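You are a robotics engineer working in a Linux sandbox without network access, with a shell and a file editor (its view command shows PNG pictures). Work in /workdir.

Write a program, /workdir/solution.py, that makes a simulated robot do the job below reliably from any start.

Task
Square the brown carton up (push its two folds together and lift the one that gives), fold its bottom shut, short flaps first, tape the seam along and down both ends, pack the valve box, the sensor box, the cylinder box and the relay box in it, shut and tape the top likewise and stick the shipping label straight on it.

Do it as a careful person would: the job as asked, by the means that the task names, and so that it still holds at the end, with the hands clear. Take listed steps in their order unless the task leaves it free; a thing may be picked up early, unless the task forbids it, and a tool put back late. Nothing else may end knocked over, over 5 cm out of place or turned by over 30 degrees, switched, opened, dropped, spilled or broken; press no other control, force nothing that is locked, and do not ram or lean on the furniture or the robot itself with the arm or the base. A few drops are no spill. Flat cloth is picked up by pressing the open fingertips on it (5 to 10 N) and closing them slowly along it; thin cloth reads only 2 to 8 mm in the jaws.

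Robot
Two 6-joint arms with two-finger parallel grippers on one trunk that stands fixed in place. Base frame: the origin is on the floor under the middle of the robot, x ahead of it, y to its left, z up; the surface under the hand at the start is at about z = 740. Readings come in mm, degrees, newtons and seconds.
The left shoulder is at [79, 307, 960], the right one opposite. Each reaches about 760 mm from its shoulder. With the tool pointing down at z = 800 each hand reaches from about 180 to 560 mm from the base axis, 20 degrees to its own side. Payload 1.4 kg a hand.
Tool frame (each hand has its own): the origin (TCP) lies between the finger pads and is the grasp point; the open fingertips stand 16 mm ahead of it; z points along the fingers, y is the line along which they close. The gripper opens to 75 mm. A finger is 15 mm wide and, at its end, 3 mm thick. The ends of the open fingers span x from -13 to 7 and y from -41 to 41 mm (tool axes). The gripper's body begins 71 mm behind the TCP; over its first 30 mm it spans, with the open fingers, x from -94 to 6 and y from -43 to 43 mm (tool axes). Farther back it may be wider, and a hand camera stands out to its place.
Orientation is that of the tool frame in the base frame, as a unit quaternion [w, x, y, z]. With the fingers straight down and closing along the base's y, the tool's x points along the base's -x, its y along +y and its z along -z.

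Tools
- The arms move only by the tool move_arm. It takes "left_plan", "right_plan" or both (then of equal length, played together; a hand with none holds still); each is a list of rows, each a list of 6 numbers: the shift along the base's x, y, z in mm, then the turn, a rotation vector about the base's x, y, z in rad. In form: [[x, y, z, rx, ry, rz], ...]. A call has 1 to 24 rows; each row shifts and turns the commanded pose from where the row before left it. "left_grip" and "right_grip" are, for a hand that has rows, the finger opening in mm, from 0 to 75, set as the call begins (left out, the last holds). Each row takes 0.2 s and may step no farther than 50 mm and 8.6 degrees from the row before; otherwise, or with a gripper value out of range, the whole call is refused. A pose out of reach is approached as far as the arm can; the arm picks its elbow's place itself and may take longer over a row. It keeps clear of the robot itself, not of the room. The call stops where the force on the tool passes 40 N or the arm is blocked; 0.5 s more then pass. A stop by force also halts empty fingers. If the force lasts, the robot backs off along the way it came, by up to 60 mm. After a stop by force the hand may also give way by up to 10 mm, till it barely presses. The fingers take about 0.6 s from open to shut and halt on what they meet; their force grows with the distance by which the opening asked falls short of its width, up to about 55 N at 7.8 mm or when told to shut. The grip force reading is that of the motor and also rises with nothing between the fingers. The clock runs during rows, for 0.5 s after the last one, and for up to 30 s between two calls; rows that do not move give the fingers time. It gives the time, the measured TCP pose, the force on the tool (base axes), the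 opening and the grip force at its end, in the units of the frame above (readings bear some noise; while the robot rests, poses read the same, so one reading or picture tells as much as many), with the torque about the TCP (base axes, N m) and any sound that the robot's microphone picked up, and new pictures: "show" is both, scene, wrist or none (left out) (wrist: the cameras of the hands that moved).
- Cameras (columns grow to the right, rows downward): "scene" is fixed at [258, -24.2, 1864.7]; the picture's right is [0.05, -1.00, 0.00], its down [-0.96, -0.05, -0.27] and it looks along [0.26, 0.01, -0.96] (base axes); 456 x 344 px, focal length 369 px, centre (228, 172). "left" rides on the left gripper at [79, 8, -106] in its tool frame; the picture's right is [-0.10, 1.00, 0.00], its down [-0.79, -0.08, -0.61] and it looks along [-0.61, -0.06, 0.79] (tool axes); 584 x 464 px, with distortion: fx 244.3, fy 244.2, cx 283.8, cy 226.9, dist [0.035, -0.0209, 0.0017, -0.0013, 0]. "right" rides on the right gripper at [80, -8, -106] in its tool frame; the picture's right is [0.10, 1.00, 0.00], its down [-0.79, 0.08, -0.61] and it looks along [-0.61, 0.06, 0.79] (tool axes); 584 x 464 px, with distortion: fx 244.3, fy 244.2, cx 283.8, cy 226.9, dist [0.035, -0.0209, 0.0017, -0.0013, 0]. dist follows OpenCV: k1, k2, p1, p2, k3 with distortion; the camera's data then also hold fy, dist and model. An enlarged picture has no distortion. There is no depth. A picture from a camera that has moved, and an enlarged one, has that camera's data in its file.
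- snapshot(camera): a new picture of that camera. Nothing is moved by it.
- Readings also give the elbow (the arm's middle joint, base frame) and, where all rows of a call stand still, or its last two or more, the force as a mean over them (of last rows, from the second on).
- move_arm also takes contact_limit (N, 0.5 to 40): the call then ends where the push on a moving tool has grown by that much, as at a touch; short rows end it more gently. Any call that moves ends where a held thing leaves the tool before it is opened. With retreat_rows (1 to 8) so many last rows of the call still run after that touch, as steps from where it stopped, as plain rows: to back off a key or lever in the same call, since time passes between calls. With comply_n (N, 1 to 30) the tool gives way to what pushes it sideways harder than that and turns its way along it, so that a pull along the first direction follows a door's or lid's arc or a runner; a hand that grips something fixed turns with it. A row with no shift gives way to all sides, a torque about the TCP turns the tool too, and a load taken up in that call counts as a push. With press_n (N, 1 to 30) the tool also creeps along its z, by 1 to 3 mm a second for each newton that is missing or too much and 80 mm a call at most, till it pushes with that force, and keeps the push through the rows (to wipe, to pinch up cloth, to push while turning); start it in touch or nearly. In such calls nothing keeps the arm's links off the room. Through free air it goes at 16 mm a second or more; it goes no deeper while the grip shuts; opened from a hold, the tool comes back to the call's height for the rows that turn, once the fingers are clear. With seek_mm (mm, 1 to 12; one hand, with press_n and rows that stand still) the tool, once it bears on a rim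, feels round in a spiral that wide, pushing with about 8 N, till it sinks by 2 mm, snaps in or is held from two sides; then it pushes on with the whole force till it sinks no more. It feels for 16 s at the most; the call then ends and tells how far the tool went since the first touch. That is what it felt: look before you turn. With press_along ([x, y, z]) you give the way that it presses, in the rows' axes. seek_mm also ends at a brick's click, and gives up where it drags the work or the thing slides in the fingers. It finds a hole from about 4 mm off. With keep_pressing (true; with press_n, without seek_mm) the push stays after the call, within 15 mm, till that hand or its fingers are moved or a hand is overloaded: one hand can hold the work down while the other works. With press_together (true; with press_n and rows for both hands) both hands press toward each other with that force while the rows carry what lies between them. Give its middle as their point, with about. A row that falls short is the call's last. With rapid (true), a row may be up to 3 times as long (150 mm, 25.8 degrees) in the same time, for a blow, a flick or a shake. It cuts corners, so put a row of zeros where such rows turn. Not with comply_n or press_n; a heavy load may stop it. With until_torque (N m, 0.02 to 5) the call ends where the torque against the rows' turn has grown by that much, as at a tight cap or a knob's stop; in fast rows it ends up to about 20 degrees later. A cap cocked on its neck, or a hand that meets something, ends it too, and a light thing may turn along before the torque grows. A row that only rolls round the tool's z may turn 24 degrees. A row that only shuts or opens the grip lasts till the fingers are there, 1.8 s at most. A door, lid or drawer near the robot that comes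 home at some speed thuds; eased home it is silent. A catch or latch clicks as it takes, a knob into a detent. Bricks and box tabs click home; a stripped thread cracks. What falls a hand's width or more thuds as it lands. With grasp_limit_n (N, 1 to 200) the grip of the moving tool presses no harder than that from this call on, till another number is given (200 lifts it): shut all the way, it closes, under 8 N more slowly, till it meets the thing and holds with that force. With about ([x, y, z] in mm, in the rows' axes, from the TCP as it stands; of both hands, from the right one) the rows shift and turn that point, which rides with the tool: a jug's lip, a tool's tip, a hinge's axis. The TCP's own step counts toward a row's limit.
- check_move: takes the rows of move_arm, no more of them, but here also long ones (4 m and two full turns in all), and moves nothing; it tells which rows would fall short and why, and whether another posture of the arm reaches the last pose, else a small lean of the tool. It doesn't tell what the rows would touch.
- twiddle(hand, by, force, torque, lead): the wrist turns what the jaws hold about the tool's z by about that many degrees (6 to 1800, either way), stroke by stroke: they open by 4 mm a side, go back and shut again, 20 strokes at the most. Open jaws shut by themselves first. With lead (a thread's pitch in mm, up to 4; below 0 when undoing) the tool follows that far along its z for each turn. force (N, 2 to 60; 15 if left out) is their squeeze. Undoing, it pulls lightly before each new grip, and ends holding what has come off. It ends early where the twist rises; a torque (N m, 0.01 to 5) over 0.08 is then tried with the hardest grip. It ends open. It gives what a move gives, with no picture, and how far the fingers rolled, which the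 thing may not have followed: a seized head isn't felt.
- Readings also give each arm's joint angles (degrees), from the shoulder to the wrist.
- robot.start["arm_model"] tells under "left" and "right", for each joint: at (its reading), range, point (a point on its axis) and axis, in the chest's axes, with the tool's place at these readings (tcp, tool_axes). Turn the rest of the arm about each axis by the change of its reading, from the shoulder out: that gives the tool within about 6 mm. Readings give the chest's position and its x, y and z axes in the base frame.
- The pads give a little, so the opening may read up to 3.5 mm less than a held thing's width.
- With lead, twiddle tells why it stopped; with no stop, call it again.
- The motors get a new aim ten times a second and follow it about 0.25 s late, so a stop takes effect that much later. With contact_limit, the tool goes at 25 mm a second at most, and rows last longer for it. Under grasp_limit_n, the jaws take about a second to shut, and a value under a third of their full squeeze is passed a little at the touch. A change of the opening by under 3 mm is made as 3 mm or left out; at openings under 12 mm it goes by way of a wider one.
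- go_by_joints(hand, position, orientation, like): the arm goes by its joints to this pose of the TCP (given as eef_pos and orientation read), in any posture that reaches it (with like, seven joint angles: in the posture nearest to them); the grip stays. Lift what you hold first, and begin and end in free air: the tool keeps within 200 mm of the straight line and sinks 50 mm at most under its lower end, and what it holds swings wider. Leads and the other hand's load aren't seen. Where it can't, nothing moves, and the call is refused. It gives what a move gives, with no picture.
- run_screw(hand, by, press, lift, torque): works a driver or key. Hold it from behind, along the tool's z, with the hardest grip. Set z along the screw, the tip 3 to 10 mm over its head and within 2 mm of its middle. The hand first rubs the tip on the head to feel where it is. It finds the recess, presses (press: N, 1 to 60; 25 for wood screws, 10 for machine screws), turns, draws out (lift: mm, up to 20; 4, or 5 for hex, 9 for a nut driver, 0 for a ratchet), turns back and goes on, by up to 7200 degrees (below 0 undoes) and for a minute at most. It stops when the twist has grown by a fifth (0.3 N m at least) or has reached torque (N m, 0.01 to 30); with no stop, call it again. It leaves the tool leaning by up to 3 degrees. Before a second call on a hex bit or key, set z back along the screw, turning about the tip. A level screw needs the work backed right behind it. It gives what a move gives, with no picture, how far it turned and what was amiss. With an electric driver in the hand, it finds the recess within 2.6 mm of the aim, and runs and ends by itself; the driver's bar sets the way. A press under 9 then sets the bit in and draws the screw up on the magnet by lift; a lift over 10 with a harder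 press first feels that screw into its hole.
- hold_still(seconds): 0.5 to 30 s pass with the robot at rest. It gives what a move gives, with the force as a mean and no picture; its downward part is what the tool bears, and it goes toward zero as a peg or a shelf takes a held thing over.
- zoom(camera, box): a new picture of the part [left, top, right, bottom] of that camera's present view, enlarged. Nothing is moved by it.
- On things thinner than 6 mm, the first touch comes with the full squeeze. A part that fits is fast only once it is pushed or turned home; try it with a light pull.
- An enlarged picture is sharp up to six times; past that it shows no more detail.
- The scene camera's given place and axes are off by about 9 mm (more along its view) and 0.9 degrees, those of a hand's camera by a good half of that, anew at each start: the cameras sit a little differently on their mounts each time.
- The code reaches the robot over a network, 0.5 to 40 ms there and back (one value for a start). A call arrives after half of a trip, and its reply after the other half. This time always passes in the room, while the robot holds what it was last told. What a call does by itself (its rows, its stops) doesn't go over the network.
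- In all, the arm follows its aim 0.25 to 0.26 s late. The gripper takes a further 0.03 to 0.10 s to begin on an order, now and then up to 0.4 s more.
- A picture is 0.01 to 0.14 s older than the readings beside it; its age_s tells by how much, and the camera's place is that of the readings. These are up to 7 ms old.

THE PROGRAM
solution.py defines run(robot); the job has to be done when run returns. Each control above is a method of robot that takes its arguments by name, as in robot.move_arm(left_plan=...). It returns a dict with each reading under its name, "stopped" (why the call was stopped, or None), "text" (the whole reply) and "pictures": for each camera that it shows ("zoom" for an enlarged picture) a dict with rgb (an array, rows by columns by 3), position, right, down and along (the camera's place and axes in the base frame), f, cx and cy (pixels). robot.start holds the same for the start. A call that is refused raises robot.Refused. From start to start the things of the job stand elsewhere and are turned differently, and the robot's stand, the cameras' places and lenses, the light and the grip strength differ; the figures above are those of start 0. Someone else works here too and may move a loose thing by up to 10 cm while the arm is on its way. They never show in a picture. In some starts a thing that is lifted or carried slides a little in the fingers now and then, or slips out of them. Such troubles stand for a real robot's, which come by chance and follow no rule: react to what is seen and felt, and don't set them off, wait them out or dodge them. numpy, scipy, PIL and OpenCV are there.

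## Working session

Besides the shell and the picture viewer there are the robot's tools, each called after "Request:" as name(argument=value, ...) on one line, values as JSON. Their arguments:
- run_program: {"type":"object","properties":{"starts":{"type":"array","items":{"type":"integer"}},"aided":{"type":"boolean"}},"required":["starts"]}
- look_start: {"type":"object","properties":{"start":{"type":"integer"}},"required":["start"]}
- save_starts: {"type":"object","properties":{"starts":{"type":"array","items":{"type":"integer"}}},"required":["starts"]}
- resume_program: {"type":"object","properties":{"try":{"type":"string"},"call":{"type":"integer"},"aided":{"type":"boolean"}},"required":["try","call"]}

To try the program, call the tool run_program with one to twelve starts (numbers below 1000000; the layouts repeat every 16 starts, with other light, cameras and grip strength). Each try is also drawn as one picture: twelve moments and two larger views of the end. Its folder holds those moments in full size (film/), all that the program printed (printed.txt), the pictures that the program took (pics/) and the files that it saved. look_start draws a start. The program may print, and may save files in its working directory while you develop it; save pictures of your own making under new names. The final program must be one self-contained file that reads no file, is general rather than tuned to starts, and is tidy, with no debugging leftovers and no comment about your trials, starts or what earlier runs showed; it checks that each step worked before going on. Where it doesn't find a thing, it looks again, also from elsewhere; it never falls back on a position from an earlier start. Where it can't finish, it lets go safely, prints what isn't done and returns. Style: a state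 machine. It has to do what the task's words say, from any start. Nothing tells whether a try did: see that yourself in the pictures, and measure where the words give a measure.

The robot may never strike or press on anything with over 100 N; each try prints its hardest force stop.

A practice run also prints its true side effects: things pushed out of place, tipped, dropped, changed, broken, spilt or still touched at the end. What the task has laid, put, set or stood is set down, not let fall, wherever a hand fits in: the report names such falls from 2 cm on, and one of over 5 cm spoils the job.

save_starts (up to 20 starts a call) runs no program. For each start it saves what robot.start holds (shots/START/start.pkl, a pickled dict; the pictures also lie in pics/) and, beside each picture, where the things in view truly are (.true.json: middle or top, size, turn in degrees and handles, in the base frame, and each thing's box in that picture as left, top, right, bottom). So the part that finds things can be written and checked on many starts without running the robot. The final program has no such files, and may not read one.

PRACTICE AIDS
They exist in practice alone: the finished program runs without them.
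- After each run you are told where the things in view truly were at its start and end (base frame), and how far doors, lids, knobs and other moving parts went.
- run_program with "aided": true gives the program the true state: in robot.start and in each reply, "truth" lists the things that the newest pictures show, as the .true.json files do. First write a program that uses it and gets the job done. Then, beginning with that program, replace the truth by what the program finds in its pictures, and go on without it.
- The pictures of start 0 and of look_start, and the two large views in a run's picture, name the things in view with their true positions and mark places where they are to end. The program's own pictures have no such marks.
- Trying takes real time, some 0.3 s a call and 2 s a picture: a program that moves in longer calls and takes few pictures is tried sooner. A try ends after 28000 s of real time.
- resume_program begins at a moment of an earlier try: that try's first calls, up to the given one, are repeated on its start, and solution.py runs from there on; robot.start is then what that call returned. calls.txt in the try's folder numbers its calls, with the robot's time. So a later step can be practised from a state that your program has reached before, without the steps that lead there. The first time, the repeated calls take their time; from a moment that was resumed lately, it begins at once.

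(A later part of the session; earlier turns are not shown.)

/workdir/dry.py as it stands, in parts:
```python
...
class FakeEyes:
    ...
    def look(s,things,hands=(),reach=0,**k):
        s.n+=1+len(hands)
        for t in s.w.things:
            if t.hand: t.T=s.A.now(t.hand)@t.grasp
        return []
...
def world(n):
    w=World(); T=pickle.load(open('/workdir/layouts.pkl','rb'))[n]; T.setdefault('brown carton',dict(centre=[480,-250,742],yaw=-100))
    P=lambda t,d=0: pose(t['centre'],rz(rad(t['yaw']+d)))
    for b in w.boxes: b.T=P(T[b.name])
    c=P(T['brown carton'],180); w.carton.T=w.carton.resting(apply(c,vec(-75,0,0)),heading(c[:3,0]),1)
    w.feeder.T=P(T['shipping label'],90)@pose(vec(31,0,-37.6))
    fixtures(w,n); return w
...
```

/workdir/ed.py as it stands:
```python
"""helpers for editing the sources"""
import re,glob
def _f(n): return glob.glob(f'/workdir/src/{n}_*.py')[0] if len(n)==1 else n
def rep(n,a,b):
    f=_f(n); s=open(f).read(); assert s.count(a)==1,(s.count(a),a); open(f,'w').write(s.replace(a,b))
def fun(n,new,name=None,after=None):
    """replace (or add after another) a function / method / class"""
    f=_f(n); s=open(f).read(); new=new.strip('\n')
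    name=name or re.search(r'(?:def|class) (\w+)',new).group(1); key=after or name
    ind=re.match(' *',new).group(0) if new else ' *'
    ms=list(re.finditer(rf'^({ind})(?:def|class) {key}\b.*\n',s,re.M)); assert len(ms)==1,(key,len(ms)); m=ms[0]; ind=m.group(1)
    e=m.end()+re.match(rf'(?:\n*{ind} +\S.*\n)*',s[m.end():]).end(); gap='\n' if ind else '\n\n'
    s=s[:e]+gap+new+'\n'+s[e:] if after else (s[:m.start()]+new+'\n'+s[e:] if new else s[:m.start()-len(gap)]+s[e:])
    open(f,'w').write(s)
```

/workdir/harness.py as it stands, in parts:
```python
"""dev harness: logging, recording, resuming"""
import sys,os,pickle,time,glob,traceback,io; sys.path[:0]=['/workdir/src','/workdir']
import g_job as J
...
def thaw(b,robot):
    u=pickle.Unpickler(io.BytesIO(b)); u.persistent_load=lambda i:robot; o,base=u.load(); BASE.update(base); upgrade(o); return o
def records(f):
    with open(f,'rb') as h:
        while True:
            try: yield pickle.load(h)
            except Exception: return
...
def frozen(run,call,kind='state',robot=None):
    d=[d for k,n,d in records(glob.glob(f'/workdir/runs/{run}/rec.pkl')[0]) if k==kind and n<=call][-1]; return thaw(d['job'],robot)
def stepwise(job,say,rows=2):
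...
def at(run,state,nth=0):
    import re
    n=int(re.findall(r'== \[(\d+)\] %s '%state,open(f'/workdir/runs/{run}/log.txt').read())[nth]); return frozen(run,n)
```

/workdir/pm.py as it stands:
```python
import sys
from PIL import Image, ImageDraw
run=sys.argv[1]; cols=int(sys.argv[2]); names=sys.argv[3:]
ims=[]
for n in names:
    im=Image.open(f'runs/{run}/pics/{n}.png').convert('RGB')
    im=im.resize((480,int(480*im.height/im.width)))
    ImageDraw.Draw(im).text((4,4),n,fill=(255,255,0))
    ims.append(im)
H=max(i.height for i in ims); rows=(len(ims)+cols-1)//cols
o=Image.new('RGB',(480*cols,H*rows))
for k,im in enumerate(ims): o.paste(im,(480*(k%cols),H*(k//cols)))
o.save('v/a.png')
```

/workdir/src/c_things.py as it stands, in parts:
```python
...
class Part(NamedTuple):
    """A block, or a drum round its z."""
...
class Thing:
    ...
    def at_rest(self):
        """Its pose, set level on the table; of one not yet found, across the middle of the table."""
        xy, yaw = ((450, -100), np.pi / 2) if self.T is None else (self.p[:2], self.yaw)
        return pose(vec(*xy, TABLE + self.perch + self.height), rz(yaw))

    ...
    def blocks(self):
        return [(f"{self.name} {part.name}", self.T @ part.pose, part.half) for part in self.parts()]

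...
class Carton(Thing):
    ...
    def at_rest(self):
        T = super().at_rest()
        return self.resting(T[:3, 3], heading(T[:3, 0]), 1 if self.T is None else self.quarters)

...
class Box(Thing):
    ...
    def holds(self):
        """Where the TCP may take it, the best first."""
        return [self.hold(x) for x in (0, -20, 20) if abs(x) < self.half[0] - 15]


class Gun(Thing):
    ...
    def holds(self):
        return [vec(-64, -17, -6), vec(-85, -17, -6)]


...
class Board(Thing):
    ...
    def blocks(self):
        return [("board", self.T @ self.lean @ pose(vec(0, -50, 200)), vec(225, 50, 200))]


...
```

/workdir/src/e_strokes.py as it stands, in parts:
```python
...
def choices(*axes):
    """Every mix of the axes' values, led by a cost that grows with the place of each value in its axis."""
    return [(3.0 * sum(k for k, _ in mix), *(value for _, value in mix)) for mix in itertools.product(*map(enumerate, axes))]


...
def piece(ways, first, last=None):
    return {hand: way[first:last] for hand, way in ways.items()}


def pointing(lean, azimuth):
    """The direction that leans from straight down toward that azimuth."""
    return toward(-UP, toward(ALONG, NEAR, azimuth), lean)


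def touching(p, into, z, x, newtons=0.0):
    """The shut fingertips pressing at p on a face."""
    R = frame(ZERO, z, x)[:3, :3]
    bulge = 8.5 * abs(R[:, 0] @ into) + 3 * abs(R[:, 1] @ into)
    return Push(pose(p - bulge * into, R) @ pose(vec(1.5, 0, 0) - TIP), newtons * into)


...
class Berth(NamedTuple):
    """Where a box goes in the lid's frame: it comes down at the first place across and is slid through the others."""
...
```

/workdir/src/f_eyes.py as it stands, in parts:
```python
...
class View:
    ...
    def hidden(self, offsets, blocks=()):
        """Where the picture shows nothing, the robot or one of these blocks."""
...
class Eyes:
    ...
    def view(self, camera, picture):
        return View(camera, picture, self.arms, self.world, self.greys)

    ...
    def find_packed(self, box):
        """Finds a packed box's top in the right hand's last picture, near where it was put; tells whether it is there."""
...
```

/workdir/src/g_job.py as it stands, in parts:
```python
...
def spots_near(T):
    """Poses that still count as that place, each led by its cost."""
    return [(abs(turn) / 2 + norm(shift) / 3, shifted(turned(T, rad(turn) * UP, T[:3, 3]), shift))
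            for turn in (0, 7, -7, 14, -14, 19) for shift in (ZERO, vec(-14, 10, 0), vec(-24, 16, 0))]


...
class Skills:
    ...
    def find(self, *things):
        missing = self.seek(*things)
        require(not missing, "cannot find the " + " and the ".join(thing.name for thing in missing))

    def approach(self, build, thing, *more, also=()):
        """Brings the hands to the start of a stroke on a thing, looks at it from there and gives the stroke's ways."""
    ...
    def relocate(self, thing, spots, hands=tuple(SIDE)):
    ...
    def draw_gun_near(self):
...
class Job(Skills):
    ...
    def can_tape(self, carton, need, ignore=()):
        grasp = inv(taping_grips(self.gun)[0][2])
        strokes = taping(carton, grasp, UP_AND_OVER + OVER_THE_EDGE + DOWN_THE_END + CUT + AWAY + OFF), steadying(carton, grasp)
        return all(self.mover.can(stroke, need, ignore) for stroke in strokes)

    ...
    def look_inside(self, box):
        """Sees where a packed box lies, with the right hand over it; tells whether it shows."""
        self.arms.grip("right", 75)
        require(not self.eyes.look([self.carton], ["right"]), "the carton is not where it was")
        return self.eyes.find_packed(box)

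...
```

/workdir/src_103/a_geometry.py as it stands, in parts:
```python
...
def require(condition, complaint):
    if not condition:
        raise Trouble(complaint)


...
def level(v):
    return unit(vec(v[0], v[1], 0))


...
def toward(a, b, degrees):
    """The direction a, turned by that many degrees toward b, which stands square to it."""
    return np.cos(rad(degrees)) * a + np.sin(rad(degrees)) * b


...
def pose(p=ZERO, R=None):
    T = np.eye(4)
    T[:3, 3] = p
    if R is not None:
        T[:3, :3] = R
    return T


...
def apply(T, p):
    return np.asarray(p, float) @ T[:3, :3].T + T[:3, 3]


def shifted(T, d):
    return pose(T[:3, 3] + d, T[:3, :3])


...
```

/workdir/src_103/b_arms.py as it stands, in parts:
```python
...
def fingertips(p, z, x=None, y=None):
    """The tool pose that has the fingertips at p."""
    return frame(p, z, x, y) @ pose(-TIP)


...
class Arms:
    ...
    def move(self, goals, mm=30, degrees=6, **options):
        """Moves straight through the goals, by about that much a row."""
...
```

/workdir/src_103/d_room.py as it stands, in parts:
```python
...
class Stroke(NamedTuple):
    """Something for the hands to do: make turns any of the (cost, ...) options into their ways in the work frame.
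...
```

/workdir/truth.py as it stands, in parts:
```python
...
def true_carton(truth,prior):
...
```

```bash
cd /workdir && ls runs/106_start76/pics | grep "right.png" | sed -n '18,36p' | tr '\n' ' '; sed -n 248,281p runs/106_start76/log.txt | cut -c1-260 | sed 's/  */ /g'
```

```text
270_right.png 277_right.png 285_right.png 294_right.png 314_right.png 324_right.png 332_right.png 337_right.png 344_right.png 355_right.png 374_right.png 382_right.png 390_right.png 396_right.png 411_right.png 428_right.png 435_right.png 439_right.png 450_right.png == [274] pack t424 wall413 pics69
 [276] approach t432 L lag[-0. -1. 2.] F[ 0. -0. 2.] g55.9 R lag[ 0. -1. 1.] F[0. 0. 0.] g67.8 
 [279] look r cpu0.4 sensor box (359,16,754) y-116 err [ 4.2 11.8 0.2] [ 0. 0.2 -0.1] 82/82;
 [280] approach t434 R lag[-0. -1. -0.] F[ 1. 0. -1.] g67.8 | (428,-247,792) y117 roll0 sq87 lb90 rb92 fb90 bb90
 [281] take t435 R lag[ 1. -3. -1.] F[ 1. -0. -1.] g67.8 
 [282] grip t438 R lag[ 2. -2. 3.] F[ 0. -0. 0.] g35.6 
 [283] take t439 R lag[ 1. -2. -1.] F[ 0. -0. -1.] g35.6 
 [285] approach t446 R lag[-0. -2. 1.] F[-0. -1. 2.] g35.6 | (428,-247,792) y117 roll0 sq87 lb96 rb92 fb90 bb90
 [288] look r cpu0.4 carton (428,-238,792) y116 roll-0 sq88 lb96 rb94 fb90 bb91 err [-0.1 8.7 0.1] [ 0. -0.1 -0.9] 303/306; sensor box (429,-235,958) y116 err [0.7 9.3 1.1] [-0. 0. -1.6] 39/39;
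 [289] pack t450 R lag[ 1. -1. -1.] F[ 0. -0. -0.] g35.6 | (428,-247,792) y117 roll0 sq87 lb90 rb92 fb90 bb90
 [290] pack t453 R lag[-0. -1. -2.] F[-0. -0. 1.] g35.6 | (427,-247,792) y117 roll0 sq87 lb90 rb92 fb90 bb90
 [291] let_go t454 R lag[ 2. -1. 0.] F[-0. -0. 1.] g45.6 | (428,-246,792) y117 roll-0 sq87 lb90 rb90 fb90 bb90
 [292] pack t457 R lag[ 2. -3. 0.] F[-0. -1. 3.] g45.6 | (428,-246,792) y117 roll-0 sq87 lb96 rb94 fb90 bb90
 [293] grip t458 R lag[ 1. -3. -2.] F[ 0. -1. 2.] g74.6 
 [296] look r cpu0.5 carton (428,-238,792) y116 roll-0 sq88 lb96 rb94 fb90 bb91 err [0. 8.8 0.3] [-0.1 -0. -0.6] 290/291;
 packed sensor box True [ 1. -44. -82.] true [ -9. -41. -83.] y1 tilt0
== [296] pack t459 wall454 pics75
 [297] approach t462 R lag[ 1. 0. -0.] F[-0. -1. 1.] g65.6 | (428,-246,792) y117 roll-0 sq87 lb90 rb94 fb90 bb90
 [300] look r cpu0.4 cylinder box (356,105,756) y148 err [ 5.3 12.6 0.4] [-0.1 -0. -0.7] 64/64;
 [301] take t465 R lag[ 1. -1. -1.] F[ 0. -0. 1.] g65.6 | (428,-246,792) y117 roll-0 sq87 lb90 rb90 fb90 bb90
 [302] grip t467 R lag[1. 1. 4.] F[ 0. -0. 2.] g33.7 
 [303] take t469 R lag[ 1. -0. 0.] F[0. 0. 1.] g33.7 
 [304] approach t473 R lag[ 0. -0. 2.] F[-0. -0. 1.] g33.7 | (428,-246,792) y117 roll-0 sq87 lb96 rb90 fb90 bb90
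 [307] look r cpu0.4 carton (428,-237,792) y116 roll-0 sq88 lb96 rb94 fb90 bb91 err [0.1 8.9 0.2] [ 0. 0. -0.6] 303/306; cylinder box (435,-249,958) y116 err [ 0.6 10.3 -2.4] [-0. -0. -0.6] 24/26;
 [308] pack t477 R lag[ 3. -1. 1.] F[-0. -1. 2.] g33.7 | (428,-246,792) y117 roll-0 sq87 lb90 rb90 fb90 bb90
 [309] pack t479 R lag[-17. -9. -19.] F[-0. -1. -6.] g33.7 
 [310] pack t481 R lag[-20. -11. -18.] F[-0. -1. -8.] g33.8 
 [311] pack t484 R lag[-1. -2. -1.] F[-0. -0. 1.] g33.7 | (428,-246,792) y117 roll0 sq87 lb90 rb90 fb90 bb90
 [312] let_go t484 R lag[-1. -2. -0.] F[-0. -1. 1.] g43.7 
 [313] pack t487 R lag[-1. -1. -2.] F[ 0. -0. -0.] g43.7 | (428,-246,792) y117 roll0 sq87 lb96 rb94 fb90 bb90
 [314] grip t488 R lag[-1. -1. -3.] F[ 0. -0. 0.] g74.7 
 [317] look r cpu0.4 carton (428,-237,792) y116 roll0 sq88 lb96 rb94 fb90 bb91 err [0.2 9.1 0.1] [-0.1 -0. -0.7] 290/293;
 packed cylinder box True [-14. -5. -80.] true [-24. -0. -82.] y2 tilt0
== [317] pack t489 wall489 pics81
```

```bash
cd /workdir && ./py pm.py 106_start76 3 285_right 324_right 344_right 382_right 396_right 428_right
```

```text
(no output)
```

View /workdir/v/a.png

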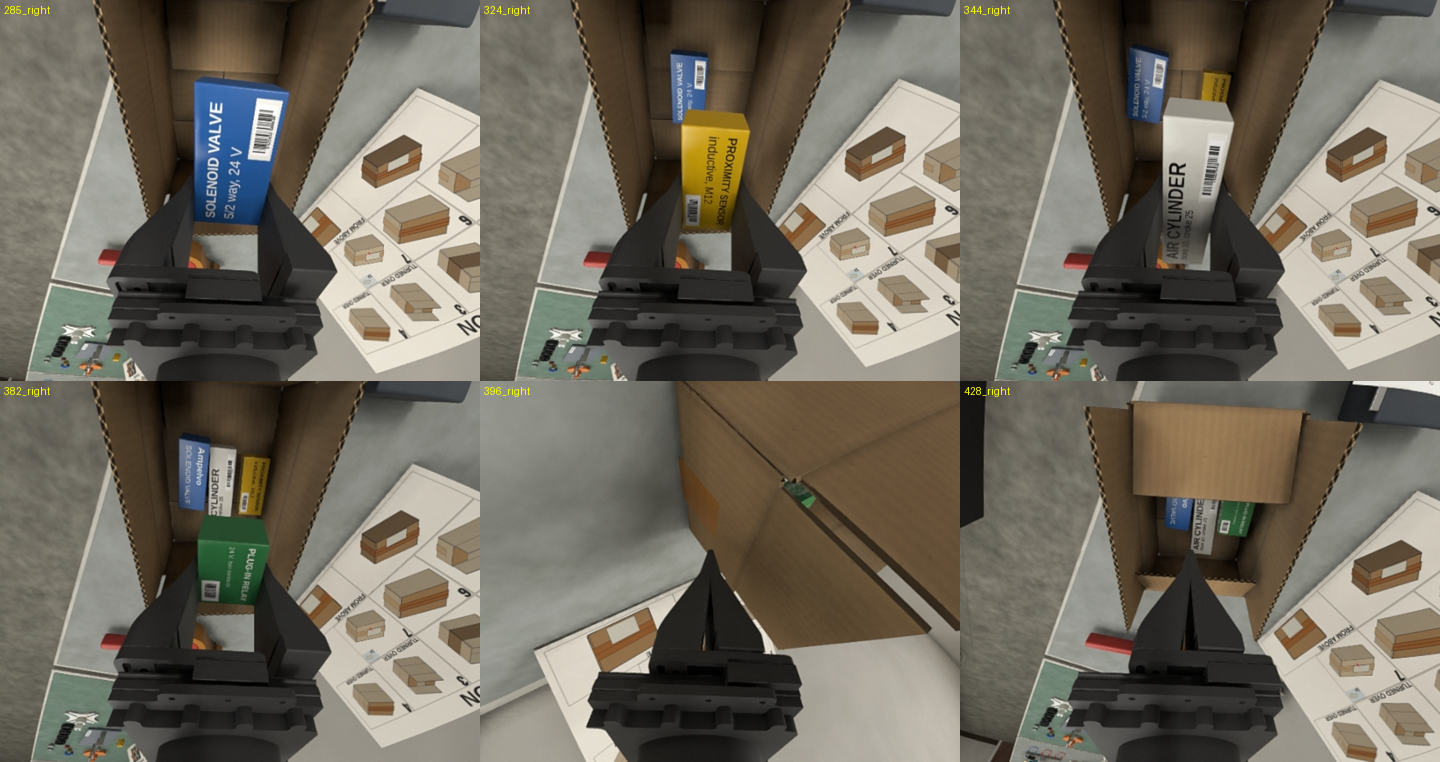

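```bash
cd /workdir && cat > valves.py <<'EOF'
import sys,glob; sys.path[:0]=['/workdir','/workdir/src']
from harness import *
np.set_printoptions(precision=0,suppress=True,linewidth=200)
for run in sys.argv[1:]:
    out=[]; last=None; job=None
    for k,n,d in records(f'runs/{run}/rec.pkl'):
        if k=='look': st=d['state']; jb=d['job']
        if k=='seen' and st in('pack','crease') and 'valve box' in d['truth'] and 'brown carton' in d['truth']:
            job=thaw(jb,None)
            if not job.packed: continue
            c=true_carton(d['truth'],job.carton); L=inv(c.lid())
            def s(b):
                t=d['truth'].get(b); return f"{b[0]}{apply(L,t['centre']).round()}"+(f"T{t['tilt']}" if t['tilt']>4 else '') if t else ''
            key=(len(job.packed),s('valve box'))
            if last is None or key[0]!=last[0] or ('T' in key[1])!=('T' in last[1]): out.append(f"{key[0]}:{key[1]}"+(s(job.packed[-1].name) if key[0]>1 else ''))
            last=key
    print(run,' '.join(out).replace('. ',' ').replace('.]',']').replace('  ',' ').replace('[ ','['))
EOF
./py valves.py $(cd runs; for d in 106_* 10[0-2]_* 097_* 095_*; do [ -f $d/rec.pkl ] && echo $d; done)
```

```text
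106_start72 1:v[3 16 -79] 2:v[4 51 -80]s[2 -44 -84] 3:v[4 52 -80]c[-13 -1 -82] 4:v[4 53 -80]r[4 -42 -53]
106_start75 1:v[1 16 -79] 2:v[4 52 -80]s[-2 -44 -84] 3:v[4 52 -80]c[-15 -2 -82] 4:v[3 52 -80]r[2 -43 -53]Traceback (most recent call last):
  File "/workdir/valves.py", line 11, in <module>
    c=true_carton(d['truth'],job.carton); L=inv(c.lid())
                                                ^^^^^
AttributeError: 'NoneType' object has no attribute 'lid'
```

```bash
cd /workdir && sed -i "s/            c=true_carton(d\['truth'\],job.carton); L=inv(c.lid())/            c=true_carton(d['truth'],job.carton)\n            if c is None: continue\n            L=inv(c.lid())/" valves.py && ./py valves.py $(cd runs; for d in 106_start76 106_start80 10[0-2]_* 097_* 095_*; do [ -f $d/rec.pkl ] && echo $d; done)
```

```text
106_start76 1:v[12 16 -81] 2:v[14 47 -81]s[-1 -45 -83] 3:v[10 35 -76]T90c[-16 -4 -82] 4:v[11 34 -76]T90r[2 -43 -53]
106_start80 1:v[3 16 -76] 2:v[6 49 -79]s[3 -42 -83] 3:v[5 51 -81]c[-14 -3 -82] 4:v[5 52 -81]r[3 -45 -53]
100_start58 1:v[2 17 -77] 2:v[4 51 -79]s[1 -41 -83] 3:v[4 53 -80]c[-13 -2 -82] 4:v[4 52 -80]r[2 -45 -53]
100_start59 1:v[-0 17 -79] 2:v[2 51 -80]s[-1 -43 -84] 3:v[2 53 -80]c[-19 -3 -82] 4:v[2 53 -80]r[-1 -44 -53]
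100_start61 1:v[2 19 -79] 2:v[2 49 -80]s[1 -44 -84] 3:v[2 53 -80]c[-15 -3 -82] 4:v[2 52 -80]r[2 -43 -53]
100_start62 1:v[6 19 -81] 2:v[7 51 -81]s[2 -43 -83] 3:v[6 52 -81]c[-16 -0 -82] 4:v[6 51 -81]r[2 -44 -53]
097_start46 1:v[6 18 -79]T6 2:v[5 52 -81]s[4 -44 -81] 3:v[6 52 -81]c[-14 -0 -80] 4:v[6 52 -81]r[6 -45 -53]
097_start47 1:v[2 15 -79] 2:v[3 51 -80]s[-1 -43 -84] 3:v[3 53 -80]c[-14 -2 -82] 4:v[3 52 -80]r[2 -45 -53]
097_start48 1:v[2 16 -74] 2:v[4 53 -77]s[-3 -45 -83]T5 3:v[3 53 -80]c[-13 -2 -82] 4:v[4 52 -80]r[1 -43 -54]
097_start49 1:v[2 14 -75] 2:v[4 50 -78]s[4 -40 -81] 3:v[3 52 -80]c[-14 -3 -82] 4:v[3 53 -80]r[-3 -42 -53]
097_start50 1:v[0 18 -79] 2:v[1 53 -80]s[0 -42 -84] 3:v[1 52 -80]c[-17 -2 -82] 4:v[1 52 -80]r[-2 -43 -53]
097_start51 1:v[4 17 -79] 2:v[5 52 -81]s[1 -43 -83] 3:v[5 52 -81]c[-16 -0 -82] 4:v[5 53 -81]r[4 -40 -53]
097_start52 1:v[1 15 -79] 2:v[2 51 -80]s[-2 -44 -85] 3:v[3 52 -80]c[-18 -2 -82] 4:v[2 52 -80]r[1 -44 -54]
097_start53 1:v[1 15 -79] 2:v[3 50 -80]s[1 -45 -84] 3:v[3 52 -80]c[-13 -2 -82] 4:v[2 53 -80]r[4 -42 -53]
097_start54 1:v[1 18 -79] 2:v[3 52 -80]s[3 -44 -84] 3:v[2 53 -80]c[-7  1 -82] 4:v[2 53 -80]r[2 -42 -53]
097_start55 1:v[-1 19 -79] 2:v[2 52 -80]s[-3 -40 -85] 3:v[2 53 -80]c[-17 -1 -82] 4:v[2 53 -80]r[0 -42 -54]
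097_start56 1:v[1 18 -79] 2:v[2 52 -80]s[-3 -42 -85] 3:v[2 53 -80]c[-14  1 -82] 4:v[2 52 -80]r[1 -42 -54]
097_start57 1:v[4 16 -78] 2:v[5 52 -81]s[4 -42 -83] 3:v[5 52 -81]c[-10 -2 -82] 4:v[5 51 -81]r[1 -44 -53]
095_start34 1:v[1 18 -79] 2:v[3 43 -80]s[7 -47 -85] 2:v[7 52 -81]T177s[6 -54 -85] 3:v[7 53 -81]T177c[-13 -2 -82] 4:v[7 52 -81]T177r[-1 -44 -55]
095_start35 1:v[3 17 -79] 2:v[5 51 -81]s[-0 -44 -83] 3:v[5 52 -81]c[-16 -1 -82] 4:v[6 53 -81]r[2 -43 -53]
095_start36 1:v[4 13 -76] 2:v[4 49 -78]s[1 -44 -82] 3:v[3 52 -80]c[-15 -3 -82] 4:v[3 53 -80]r[2 -44 -53]
095_start37 1:v[0 15 -78] 2:v[2 52 -80]s[3 -46 -84] 3:v[2 53 -80]c[-16 -1 -82] 4:v[2 52 -80]r[-0 -45 -53]
095_start38 1:v[2 17 -79] 2:v[4 50 -80]s[3 -44 -84] 3:v[4 53 -80]c[-12 -2 -82] 4:v[4 53 -80]r[0 -42 -53]
095_start39 1:v[-3 18 -79] 2:v[-2 52 -80]s[-4 -45 -85] 3:v[-2 53 -80]c[-17 -1 -82] 4:v[-2 53 -80]r[-0 -44 -54]
095_start40 1:v[-1 17 -79] 2:v[2 51 -80]s[-2 -44 -85] 3:v[1 53 -80]c[-18 -1 -82] 4:v[1 52 -80]r[2 -42 -54]
095_start41 1:v[1 17 -79] 2:v[1 52 -80]s[-2 -42 -85] 3:v[2 53 -80]c[-19 -3 -82] 4:v[1 52 -80]r[-2 -43 -54]
095_start42 1:v[2 19 -79] 2:v[2 30 -80]s[3 -39 -84] 3:v[3 53 -80]c[-10 -2 -82] 4:v[4 52 -80]r[5 -42 -53]
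095_start43 1:v[1 16 -79] 2:v[3 50 -80]s[-2 -45 -85] 3:v[4 51 -80]c[-19 -1 -82] 4:v[4 52 -80]r[3 -42 -55]
095_start44 1:v[0 14 -80] 2:v[1 49 -80]s[-0 -41 -84] 3:v[1 52 -80]c[-17 -3 -82] 4:v[1 53 -80]r[1 -43 -53]
095_start45 1:v[-2 19 -79] 2:v[-1 49 -80]s[-2 -44 -84] 3:v[-0 53 -80]c[-17 -4 -82] 4:v[-0 52 -80]r[-3 -45 -54]
```

```bash
cd /workdir && sed -n '/^class Carton/,/^class Gun/p' src/c_things.py; sed -n '/^class World/,$p' src/c_things.py
```

```text
class Carton(Thing):
    """x runs to the left wall, y to the back wall, z to the top; the angles are the walls' and then the flaps'."""
    name, grain, turns, hollow = "carton", 12.0, range(-90, 90, 5), 55.0

    def __init__(self):
        super().__init__()
        self.angles, self.pushed, self.taped = rad([2.0] + [0.0] * len(FLAPS)), False, frozenset()

    @property
    def squareness(self):
        return deg(self.angles[0])

    @property
    def quarters(self):
        """How it is rolled: 0 upright, 1 on its front wall, 2 bottom up, 3 on its back wall."""
        return round(np.arctan2(self.T[2, 1], self.T[2, 2]) / (np.pi / 2)) % 4

    @property
    def upper(self):
        return BOTTOM if self.quarters == 2 else TOP

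    def wall_at(self, pair, hand):
        """The wall of this pair that is on that hand's side; the far one counts as the left hand's."""
        return pair[(hand == "right") != (pair == LONG and self.upper == BOTTOM)]

    def flap(self, wall, end):
        return deg(self.angles[1 + FLAPS.index((wall, end))])

    def set_flaps(self, walls, end, degrees):
        self.angles[[1 + FLAPS.index((wall, end)) for wall in walls]] = rad(degrees)

    def parts(self):
        c, s = np.cos(self.angles[0]), np.sin(self.angles[0])
        walls = {"left": (HALF_LENGTH * AHEAD, vec(s, c, 0), HALF_WIDTH), "right": (-HALF_LENGTH * AHEAD, vec(-s, -c, 0), HALF_WIDTH),
                 "front": (HALF_WIDTH * vec(c, -s, 0), -LEFTWARD, HALF_LENGTH), "back": (HALF_WIDTH * vec(-c, s, 0), LEFTWARD, HALF_LENGTH)}
        parts = []
        for wall, (middle, out, half) in walls.items():
            plate = pose(middle + out * BOARD / 2, np.column_stack([cross(UP, out), UP, out]))
            parts.append(Part(f"{wall} wall", "brown", plate, vec(half, HINGE[wall], BOARD / 2)))
            for end in (TOP, BOTTOM):
                R = rx(-end * rad(self.flap(wall, end)))
                swung = pose(end * (HINGE[wall] * LEFTWARD + FLAP / 2 * R[:, 1]), R)
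                parts.append(Part(f"{wall} flap {end}", "brown", plate @ swung, vec(half - 3, FLAP / 2, BOARD / 2)))
        return parts

    def bent(self, changes):
        twin = self.opened(self.squareness + deg(changes[0]))
        twin.angles[1:] += changes[1:]
        return twin

    def play(self):
        if self.squareness < 4:
            return rad([0.2] + [0.5] * len(FLAPS))
        loose = [end == self.upper and end not in self.taped for _, end in FLAPS]
        return rad([2 if self.taped else 10] + [3 if self.flap(*flap) < 20 else 7 if free else 0.2 for flap, free in zip(FLAPS, loose)])

    def shapes(self):
        if self.quarters == 1 and self.flap("left", BOTTOM) < 30:
            return [(0, self.opened(degrees)) for degrees in (2, 14, 30, 45, 60, 75, 90) if self.pushed or degrees == 2]
        sprung = self.at(self.T)
        sprung.set_flaps(LONG, self.upper, min(self.flap("front", self.upper), SPRUNG[LONG]))
        sprung.taped -= {self.upper}
        tipped = [(0.08, self.at(self.resting(self.p, self.yaw, self.quarters + roll))) for roll in (-1, 1) if self.flap("left", TOP) < 30]
        return [(0, self), (0.02, sprung), *tipped]

    def at_rest(self):
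        T = super().at_rest()
        return self.resting(T[:3, 3], heading(T[:3, 0]), 1 if self.T is None else self.quarters)

    def resting(self, xy, yaw, quarters, lift=0.0):
        """Its pose there, so rolled, with its lowest edge that far over the table."""
        roll = quarters * np.pi / 2
        depth = max(HALF_HEIGHT * np.cos(roll), -(HINGE["front"] + FLAP) * np.cos(roll))
        depth += (HALF_WIDTH * np.sin(self.angles[0]) + BOARD) * abs(np.sin(roll))
        return pose(vec(xy[0], xy[1], TABLE + depth + lift), rz(yaw) @ rx(roll))

    def flight(self, spot, roll=1):
        """Its poses from here to the spot, rolling on by that many quarters."""
        swing = wrap(heading(spot[:3, 0]) - self.yaw)
        steps = [(t, 14 * roll) for t in np.linspace(0, 1, 7)] + [(1, -4)]
        return [self.resting(self.p + t * (spot[:3, 3] - self.p), self.yaw + t * swing, self.quarters + t * roll, lift) for t, lift in steps]

    def opened(self, degrees):
        """The carton on the same front wall, with its short walls raised so far."""
        def front(angle):
            return HALF_WIDTH * vec(np.cos(angle), -np.sin(angle), 0)
        twin = self.at(self.T @ pose(front(self.angles[0]) - front(rad(degrees))))
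        twin.angles[0] = rad(degrees)
        return twin

    def lid(self):
        """The work frame in the middle of its upper end."""
        return pose(self.p + HALF_HEIGHT * UP, rz(self.yaw))

    def fold(self):
        """The work frame on the table under its left fold, while it lies on its front wall."""
        p = self.p + (HALF_LENGTH + HALF_WIDTH * np.cos(self.angles[0])) * self.T[:3, 0]
        return pose(vec(p[0], p[1], TABLE), rz(self.yaw))


class Box(Thing):
    """Once it is packed, stowed is its pose in the frame of the carton's lid."""
    squeeze, weight, grain, turns, swivel, slides = 25, 0.9, 6.0, range(-90, 90, 10), 22.0, ()

    def __init__(self, name):
        super().__init__()
        self.name, self.colour, self.half = name, BOXES[name][0], vec(*BOXES[name][1:]) / 2
        self.stowed = None

    @property
    def width(self):
        return 2 * self.half[1]

    @property
    def height(self):
        return self.half[2]

    def parts(self):
        if self.colour == "white":
            return [Part("top", "white", pose(self.half * UP), vec(*self.half[:2], 0.2)), Part("sides", "", pose(), self.half)]
        return [Part("", self.colour, pose(), self.half)]

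    def shapes(self):
        """On its base; after a fall also on its side or its end."""
        for cost, order in ((0, [0, 1, 2]), (0.04, [0, 2, 1]), (0.08, [1, 2, 0]))[:3 if self.dropped else 1]:
            twin = self.at(self.T)
            twin.half = np.sort(self.half)[::-1][order]
            yield cost, twin.at(twin.at_rest())

    def hold(self, x):
        return vec(x, 0, max(self.half[2] - 7, 25 - self.half[2]))

    def holds(self):
        """Where the TCP may take it, the best first."""
        return [self.hold(x) for x in (0, -20, 20) if abs(x) < self.half[0] - 15]


class Gun(Thing):
class World:
    """The things and the table's near and left edges."""

    def __init__(self):
        self.carton, self.gun, self.feeder, self.label, self.board = Carton(), Gun(), Feeder(), Label(), Board()
        self.boxes = [Box(name) for name in BOXES]
        self.things = [self.carton, self.gun, self.feeder, self.label, *self.boxes]
        self.near, self.left = 0.0, 0.0

    def known(self):
        return [thing for thing in self.things if thing.T is not None]

    def held(self, hand):
        return next((thing for thing in self.things if thing.hand == hand), None)

    def before_board(self, points):
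        """Which of the points lie before the board or beside it."""
        if self.board.T is None:
            return True
        along, before, _ = apply(inv(self.board.T), points).T
        return before > np.where(abs(along) < 260, 10, -90)

    def blocks(self):
        blocks = [("table", pose(vec(700, 0, TABLE - 100)), vec(520, 1500, 100)), CHEST, MAST]
        return blocks + [block for thing in [self.board, *self.things] if thing.T is not None and not thing.hand for block in thing.blocks()]
```

```bash
cd /workdir && cat src/d_room.py
```

```text
from c_things import *
# ---------------------------------------------------------------- keeping clear of things

# The hand as balls (x, y, z, radius) in the tool frame.
FINGER = np.array([[2, 1, 12, 4], [-7, 1, 12, 4], [0, 1, -5, 6], [-20, 1, -5, 6], [-3, 4, -26, 9], [-38, 4, -28, 9]]
                  + [[x, 7, -56, 14] for x in (-8, -45, -80)], float)
PALM = np.array([[x, y, -80, 15] for x in (-8, -44, -80) for y in (-29, 29)]
                + [[-44, 0, -105, 30], [-44, 0, -135, 30], [-44, 0, -166, 33],
                   [12, 0, -124, 8], [32, 0, -124, 8], [54, 0, -124, 8], [86, 0, -121, 19]], float)
FOREARM = np.array([[245, 0, 60, 42], [195, 0, 60, 42], [145, 0, 60, 38], [95, 0, 60, 42]]
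                   + [[x, y, z, 48] for x, z in ((40, 45), (0, 0)) for y in (-18, 18)], float)
SHOULDER = np.array([[0, 0, 10, 75], [0, 0, -45, 70]], float)
SWEEP = vec(450, 450, 400, 250, 180, 120)  # mm that the hand moves per rad of each joint


def arm_balls(hand, q, opening):
    """The arm as balls; those of the fingers come first."""
    elbow, wrist, knuckle, T = chain(hand, q)
    finger = FINGER + vec(0, opening / 2, 0, 0)
    balls = np.vstack([finger, finger * vec(1, -1, 1, 1), PALM])
    balls[:, :3] = apply(T, balls[:, :3])
    forearm = pose(elbow, rz(-SIDE[hand] * q[0]) @ ry(q[1] + q[2] - np.pi / 2))
    motor = knuckle + 68 * cross(knuckle - wrist, forearm[:3, 1]) / WRIST
    upper_arm = [[*(elbow + t * (BASE[hand] - elbow)), 40] for t in (0.3, 0.6, 0.9)]
    return np.vstack([balls, [*motor, 38], moved_balls(forearm, FOREARM), upper_arm])


def moved_balls(T, balls):
    return np.column_stack([apply(T, balls[:, :3]), balls[:, 3]])


def ball_gap(a, b):
    return (norm(a[:, None, :3] - b[None, :, :3], axis=2) - a[:, None, 3] - b[None, :, 3]).min()


def shoulder_gap(hand, balls):
    """How far these balls of an arm stay from the other arm's shoulder."""
    return ball_gap(balls, moved_balls(pose(BASE[OTHER[hand]]), SHOULDER))


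def block_gaps(poses, halves, balls):
    """The distance of each ball (columns) from each block (rows)."""
    d = np.abs((balls[None, :, :3] - poses[:, None, :3, 3]) @ poses[:, :3, :3]) - halves[:, None]
    return norm(np.maximum(d, 0), axis=2) + np.minimum(d.max(2), 0) - balls[:, 3]


class Room:
    """Blocks (name, pose, half sizes) to keep clear of; the fingers may touch those named in touch."""

    def __init__(self, blocks, touch=(), ignore=()):
        self.names, poses, halves = zip(*(b for b in blocks if not b[0].startswith(ignore)))
        self.poses, self.halves = np.array(poses), np.array(halves)
        self.touched = [k for k, name in enumerate(self.names) if name.startswith(touch)]

    def gaps(self, balls):
        gaps = block_gaps(self.poses, self.halves, balls)
        gaps[self.touched, :2 * len(FINGER)] = np.inf
        return gaps.min(1)

    def gap(self, balls):
        return self.gaps(balls).min()


class Stroke(NamedTuple):
    """Something for the hands to do: make turns any of the (cost, ...) options into their ways in the work frame.

    load is what the hand carries, as balls in the tool frame; rest holds the balls of the other arm if that is at work too;
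    blocks are those to keep clear of besides the world's.
    """
    what: str
    frame: np.ndarray
    options: list
    make: Callable
    grip: dict
    touch: tuple = ()
    ignore: tuple = ()
    load: np.ndarray = np.zeros((0, 4))
    rest: tuple = ()
    blocks: tuple = ()

    def ways(self, option=()):
        return {hand: placed(self.frame, way) for hand, way in self.make(*option).items()}

    def balls(self, hand, q):
        balls = arm_balls(hand, q, self.grip.get(hand, 45))
        return np.vstack([balls, moved_balls(fk(hand, q), self.load)]) if len(self.load) else balls

    def swept(self, option=()):
        return np.vstack([self.balls(hand, ik(hand, goal.pose)[0]) for hand, way in self.ways(option).items() for goal in way])


class Mover:
    """Chooses and drives paths that are in reach and clear of the room and of the other arm."""

    def __init__(self, arms, world):
        self.arms, self.world = arms, world
        self.shapes = {thing.name: thing.balls() for thing in world.things}
        self.dice = np.random.default_rng(0)

    def balls(self, hand, q=None, opening=None):
        q = self.arms.q(hand) if q is None else q
        balls = arm_balls(hand, q, self.arms.opening(hand) if opening is None else opening)
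        load = self.world.held(hand)
        return np.vstack([balls, moved_balls(fk(hand, q) @ load.grasp, self.shapes[load.name])]) if load else balls

    def room(self, stroke, ignore=()):
        return Room([*self.world.blocks(), *stroke.blocks], stroke.touch, stroke.ignore + ignore)

    def slack(self, stroke, option, room, enough=-np.inf):
        """The least room (mm) for the arms in a stroke; a degree short of a joint's limit counts as 2 mm."""
        ways = stroke.ways(option)
        least, joints = np.inf, {h: [] for h in ways}
        for hand, way in ways.items():
            for goal in way:
                q, margin = ik(hand, goal.pose)
                joints[hand].append(q)
                least = min(least, 2 * deg(margin) - (30 if margin < 0 else 0))
                if least < enough:
                    return least
        for k in range(max(map(len, ways.values()))):
            both = [stroke.balls(h, qs[min(k, len(qs) - 1)]) for h, qs in joints.items()]
            least = min(least, *map(room.gap, both), *map(shoulder_gap, ways, both))
            if len(both) + len(stroke.rest) == 2:
                least = min(least, ball_gap(*both, *stroke.rest) - 10)
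            if least < enough:
                break
        return least

    def best(self, stroke, need=0.0, plenty=20.0, ignore=()):
        """The stroke's option that leaves the most room less its cost; None if none leaves enough."""
        room = self.room(stroke, ignore)
        top, chosen = -np.inf, None
        for cost, *option in sorted(stroke.options, key=lambda o: o[0]):
            if plenty - cost <= top:
                break
            slack = self.slack(stroke, option, room, max(top + cost, need))
            if slack >= need and min(slack, plenty) - cost > top:
                top, chosen = min(slack, plenty) - cost, option
        return chosen

    def can(self, stroke, need=5.0, ignore=()):
        return self.best(stroke, need, need, ignore=ignore) is not None

    def choose(self, stroke):
        for need in (5, -4):
            if (chosen := self.best(stroke, need)) is not None:
                return chosen
        raise Trouble(f"no clear way to {stroke.what}")

    def low_parts(self, stroke, ignore):
        """Blocks round those parts of the arms that come near the table in a stroke."""
        balls = stroke.swept(self.best(stroke, -np.inf, ignore=ignore))
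        return [("arm", pose(ball[:3]), np.full(3, ball[3] + 8)) for ball in balls if ball[2] - ball[3] < TABLE + 50]

    def leeway(self, hand, q, balls):
        """How well (like mm of room) a load stays over the table, and near enough to be borne."""
        return ((balls[0, 0] - self.world.near) / 3, 4 * (45 - self.arms.sag(hand, q))) if self.world.held(hand) else (np.inf, np.inf)

    def route(self, goals, room, openings, margin):
        """Joint waypoints (hands by joints) that take these hands to their goals together with that much room, or None."""
        hands = list(goals)
        rest = [self.balls(h) for h in SIDE if h not in goals]
        first = np.array([ik(h, self.arms.aim(h))[0] for h in hands])
        last = np.array([ik(h, goals[h])[0] for h in hands])

        def room_at(qs):
            both = [self.balls(h, q, openings.get(h)) for h, q in zip(hands, qs)]
            apart = min(ball_gap(*both, *rest) - 10, *map(shoulder_gap, hands, both))
            leeway = [self.leeway(h, q, balls) for h, q, balls in zip(hands, qs, both)]
            return np.column_stack([[[*room.gaps(balls), apart] for balls in both], leeway]), np.array([balls[0, :3] for balls in both])

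        ends = [room_at(first), room_at(last)]

        def clear(a, b):
            for t in self.dice.permutation(fractions(np.abs((b - a) * SWEEP).sum(1).max() / margin + 1)):
                gaps, tips = room_at(a + t * (b - a))
                wanted = margin
                for end_gaps, end_tips in ends:
                    wanted = np.minimum(wanted, np.minimum(end_gaps - 3, 0.7 * end_gaps) + 0.15 * norm(tips - end_tips, axis=1, keepdims=True))
                if (gaps < wanted).any():
                    return False
            return True

        def near(qs, spread):
            found = []
            for hand, q in zip(hands, qs):
                T = fk(hand, q)
                shift = self.dice.normal(0, spread / 2, 3) + self.dice.uniform(0, spread) * UP - self.dice.uniform(0, spread) * T[:3, 2]
                found.append(ik(hand, shifted(T, shift))[0] + self.dice.normal(0, spread / 500, 6) * vec(0, 0, 0, 1, 1, 1))
            return np.clip(found, Q_LOW + vec(0.1, 0.1, 0.75, 0.1, 0.15, 0.1), Q_HIGH - 0.15)

        if clear(first, last):
            return [first, last]
        for spread in (50, 100, 160, 240, 320)[:5 if rest else 2]:
            ways = [[first, near(first + t * (last - first), spread), last] for t in self.dice.uniform(0, 1, 25)]
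            ways += [[first, near(first, spread), near(last, spread), last] for _ in range(45 if rest else 10)]
            for way in sorted(ways, key=lambda w: norm(np.diff(w, axis=0) * SWEEP, axis=2).sum()):
                if all(clear(a, b) for a, b in zip(way, way[1:])):
                    return way
        return None

    def travel(self, goals, grip=None):
        """Takes the hands through free air to their goals, together if that is clear, else in turn; jaws shut first and open last."""
        grip = grip or {}
        goals = {h: T for h, T in goals.items() if h in grip or span(T, self.arms.aim(h), 1, 1) > 1}
        require(all(ik(h, T)[1] > -0.02 for h, T in goals.items()), "a hand's goal is out of reach")
        room = Room(self.world.blocks())
        wider = {h: opening for h, opening in grip.items() if opening > self.arms.opening(h) + 3}
        narrower = {h: opening for h, opening in grip.items() if h not in wider}
        while goals:
            in_turn = sorted(goals, key=lambda h: -ball_gap(self.balls(h, ik(h, goals[h])[0]), self.balls(OTHER[h])))
            for margin, hands in itertools.product((25, 16, 12, 9), dict.fromkeys([tuple(goals), *((h,) for h in in_turn)])):
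                way = self.route({h: goals[h] for h in hands}, room, narrower, margin)
                if way is not None:
                    break
            require(way is not None, "no clear route for the arm")
            self.drive(hands, way, {h: narrower[h] for h in hands if h in narrower})
            goals = {h: T for h, T in goals.items() if h not in hands}
        if wider:
            self.arms.play({h: [self.arms.aim(h)] for h in wider}, wider)

    def drive(self, hands, way, grip):
        loaded = any(map(self.world.held, hands))
        pace = (40, 7.5) if loaded else (60, 15)
        paths = {h: [] for h in hands}
        for a, b in zip(way, way[1:]):
            marks = [[fk(h, q) for h, q in zip(hands, a + t * (b - a))] for t in np.linspace(0, 1, 5)]
            steps = sum(max(span(A, B, *pace) for A, B in zip(u, v)) for u, v in zip(marks, marks[1:]))
            for t in fractions(steps + 0.7):
                for h, q in zip(hands, a + (t - 0.1 * np.sin(2 * np.pi * t)) * (b - a)):
                    paths[h].append(fk(h, q))
        self.arms.play(paths, grip, rapid=not loaded)
```

```bash
cd /workdir && cp -r src src_106 && ./py - <<'EOF'
from ed import rep
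rep('c','''    """x runs from the handle to the roller; it lies with z up."""
    name, squeeze, weight, width, balance = "tape gun", 200, 4.2, 24.0, vec(15, 0, 0)
    height = 29.0

    def parts(self):
        roll, roller = ("brown", "brown") if self.hand else ("orange", "dark")  # held up, the roll gleams and tape covers the roller
        return [Part("roll", roll, pose(vec(37, 9.5, 0)), vec(53, 53, 24), True),
                Part("hub", "red", pose(vec(37, 9.5, 24)), vec(37, 37, 0.5), True),
                Part("handle", "red", pose(vec(-89, -17, 0)), vec(63, 10.5, 14.5)),
                Part("roller", roller, pose(ROLLER), vec(ROLLER_RADIUS, ROLLER_RADIUS, 26), True),
                Part("blade", "", pose(vec(112, -28, 0)), vec(20, 9, 27))]
''','''    """x runs from the handle to the roller. Its hub faces up; on an edge, left (edge 1) or right (edge -1)."""
    name, squeeze, weight, width, balance = "tape gun", 200, 4.2, 24.0, vec(15, 0, 0)
    edge, pitch, height = 0, 0.0, 29.0

    def stance(self):
        return pose(R=ry(-rad(self.pitch)) @ rx(-self.edge * np.pi / 2))

    def parts(self):
        roll, roller = ("brown", "brown") if self.hand or self.edge else ("orange", "dark")  # held up, the roll gleams and tape covers the roller
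        lying = [Part("roll", roll, pose(vec(37, 9.5, 0)), vec(53, 53, 24), True),
                 Part("hub", "red", pose(vec(37, 9.5, 24)), vec(37, 37, 0.5), True),
                 Part("handle", "red", pose(vec(-89, -17, 0)), vec(63, 10.5, 14.5)),
                 Part("roller", roller, pose(ROLLER), vec(ROLLER_RADIUS, ROLLER_RADIUS, 26), True),
                 Part("blade", "", pose(vec(112, -28, 0)), vec(20, 9, 27))]
        return [part._replace(pose=self.stance() @ part.pose) for part in lying]

    def shapes(self):
        """On its side; after a fall also on either edge."""
        for stance in ((0, 0.0, 29.0), (1, 21.0, 48.5), (-1, 7.0, 45.5))[:3 if self.dropped else 1]:
            twin = self.at(self.T)
            twin.edge, twin.pitch, twin.height = stance
            yield 0.04 * abs(twin.edge), twin.at(twin.at_rest())
''')
rep('e','''        p = apply(gun.T, vec(along, gun.holds()[0][1], 1))''','''        p = apply(gun.T @ gun.stance(), vec(along, gun.holds()[0][1], 1))''')
rep('e','''def dragging(tool, moves, newtons, drag):''','''def laying_flat(gun):
    """Shut fingers push a gun that stands on an edge over, by the top of its hub."""
    p, into = apply(gun.T, gun.parts()[1].pose[:3, 3] + 28 * UP), -gun.edge * gun.T[:3, 1]
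    out = level(p - BASE["right"])

    def make(lean, side):
        tool = touching(p, into, toward(-UP, out, lean), side * gun.T[:3, 0]).pose
        return {"right": [shifted(tool, push * into + lift * UP) for push, lift in ((-30, 60), (-30, 0), (62, 0), (50, 60))]}
    return Stroke("lay the tape gun flat", pose(), choices((15, 28, 40, 50, 60), (-1, 1)), make, {"right": 0}, ignore=(gun.name,))


def dragging(tool, moves, newtons, drag):''')
rep('g','''    def put_back(self, thing):''','''    def lay_gun_flat(self):
        if self.mover.can(laying_flat(self.gun), -4):
            self.arms.move(piece(self.approach(laying_flat, self.gun), 1), mm=10)
            self.find(self.gun)
        else:
            self.draw_gun_near()

    def put_back(self, thing):''')
rep('g','''        require(self.can_tape(self.carton, 0), "the carton stands badly for taping")
''','''        require(self.can_tape(self.carton, 0), "the carton stands badly for taping")
        if gun.edge:
            self.lay_gun_flat()
            return self.fetch_gun
''')
rep('g','''        return self.return_gun if self.end == TOP else self.turn_over
''','''        return self.peel_label if self.end == TOP else self.turn_over
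''')
rep('g','''        if not self.gun.at_home:
            self.relocate(self.gun, spots_near(self.gun.home), ["right"])
            return self.return_gun
        self.done.add("tape gun put back")
        return self.peel_label
''','''        if self.gun.edge:
            self.lay_gun_flat()
        elif not self.gun.at_home:
            self.relocate(self.gun, spots_near(self.gun.home), ["right"])
        else:
            self.done.add("tape gun put back")
            return None
        return self.return_gun
''')
rep('g','''        self.done.add("label stuck on")
        return None''','''        self.done.add("label stuck on")
        return self.return_gun''')
rep('g','"top taped", "tape gun put back", "label stuck on"]','"top taped", "label stuck on", "tape gun put back"]')
# packing
rep('e','''BERTHS = {"valve box": Berth(0, (12, 19)), "sensor box": Berth(0, (-42, 9, -48)),
          "cylinder box": Berth(-15, (2,)), "relay box": Berth(0, (-40, -47), FLOOR + BOXES["sensor box"][3])}''','''BERTHS = {"valve box": Berth(-3, (12, 19)), "sensor box": Berth(-2, (-42, 9, -48)),
          "cylinder box": Berth(-15, (2,)), "relay box": Berth(-2, (-40, -47), FLOOR + BOXES["sensor box"][3])}''')
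rep('e','''    T = box.stowed

    def make():
        tool = fingertips(vec(4 - distance / 2, T[1, 3], T[2, 3] + box.half[2]), pointing(T[1, 3] / 4, 90), x=ALONG)''','''    across, top = min(box.stowed[1, 3], 44), box.stowed[2, 3] + box.height

    def make():
        tool = fingertips(vec(4 - distance / 2, across, top), pointing(across / 4, 90), x=ALONG)''')
rep('g','''        if not self.look_inside(box) and not self.eyes.look([box], everywhere=True)''','''        if box not in self.look_inside(*self.packed[-2:]) and not self.eyes.look([box], everywhere=True)''')
rep('g','''    def look_inside(self, box):
        """Sees where a packed box lies, with the right hand over it; tells whether it shows."""''','''    def look_inside(self, *boxes):
        """Sees where these packed boxes lie, with the right hand over them; gives those that show."""''')
rep('g','''        return self.eyes.find_packed(box)
''','''        return list(filter(self.eyes.find_packed, boxes))
''')
rep('f','''        view = self.latest[camera]
        shown = np.where(view.hidden(self.arms.offset), np.nan,''','''        view, flaps = self.latest[camera], [block for block in self.world.carton.blocks() if block[0].endswith(f"flap {TOP}")]
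        shown = np.where(view.hidden(self.arms.offset, flaps[:2]), np.nan,''')
EOF
grep -a "^== " runs/106_start75/log.txt | tail -12; cat replay.py | head -40; grep -n "share(" src/*.py
```

```text
== [390] crease t601 wall602 pics95
== [402] crease t613 wall620 pics99
== [411] fold_long_flaps t628 wall640 pics101
== [444] fetch_gun t668 wall694 pics105
== [452] tape t678 wall704 pics107
== [492] check_tape t753 wall855 pics116
== [523] check_tape t803 wall913 pics127
== [529] return_gun t809 wall921 pics131
== [568] return_gun t872 wall992 pics149
== [606] return_gun t930 wall1062 pics167
== [655] return_gun t1001 wall1141 pics191
== [655] end t1001 wall1141 pics191
"""replays a recorded look offline: j,views,d = setup(run,call)"""
import sys; sys.path[:0]=['/workdir/src','/workdir']
from harness import *
class Fake:
    class Refused(Exception): pass
    def __init__(s,pics): s.pics=pics; s.job=None
    def nxt(s):
        d=s.pics.pop(0); p=dict(d['pic']); p['rgb']=cv2.imdecode(np.frombuffer(p['rgb'],np.uint8),1); return {'pictures':{d['key']:p}}
    def snapshot(s,camera): return s.nxt()
    def zoom(s,camera,box): return s.nxt()
    def hold_still(s,seconds): return s.after or s.job.arms.reply
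def setup(run,call):
    """call: the number on the look's log line"""
    rs=list(records(f'/workdir/runs/{run}/rec.pkl'))
    e=[i for i,(k,n,d) in enumerate(rs) if k=='seen' and n==call][0]; b=max(i for i in range(e) if rs[i][0]=='look')
    R=Fake([d for k,n,d in rs[b:e] if k=='pic']); d=rs[b][2]; j=thaw(d['job'],R); R.job=j; j.eyes.unused=[]; R.after=rs[e][2].get('reply'); R.truth=rs[e][2]['truth']
    things=[t for n in d['things'] for t in j.world.things if t.name==n]
    return j,things,d
def relook(run,call):
    j,things,d=setup(run,call); out=j.eyes.look(things,d['hands'],*d['a'],**d['k']); T=j.arms.robot.truth
    print(run,call,*[f'{t.name} {say(t)}'+(' MISSING' if t in out else '')+(f' err {wrong(t,true_thing(T,t))}' if T and t.T is not None else '')+' %d/%d;'%j.eyes.tally.get(t.name,(0,0)) for t in things]); return j
src/f_eyes.py:436:    def share(self, camera, colour, points):
src/f_eyes.py:447:            return self.share("right", box.colour.replace("white", "pale"), shifts[:, None] + tops)
```

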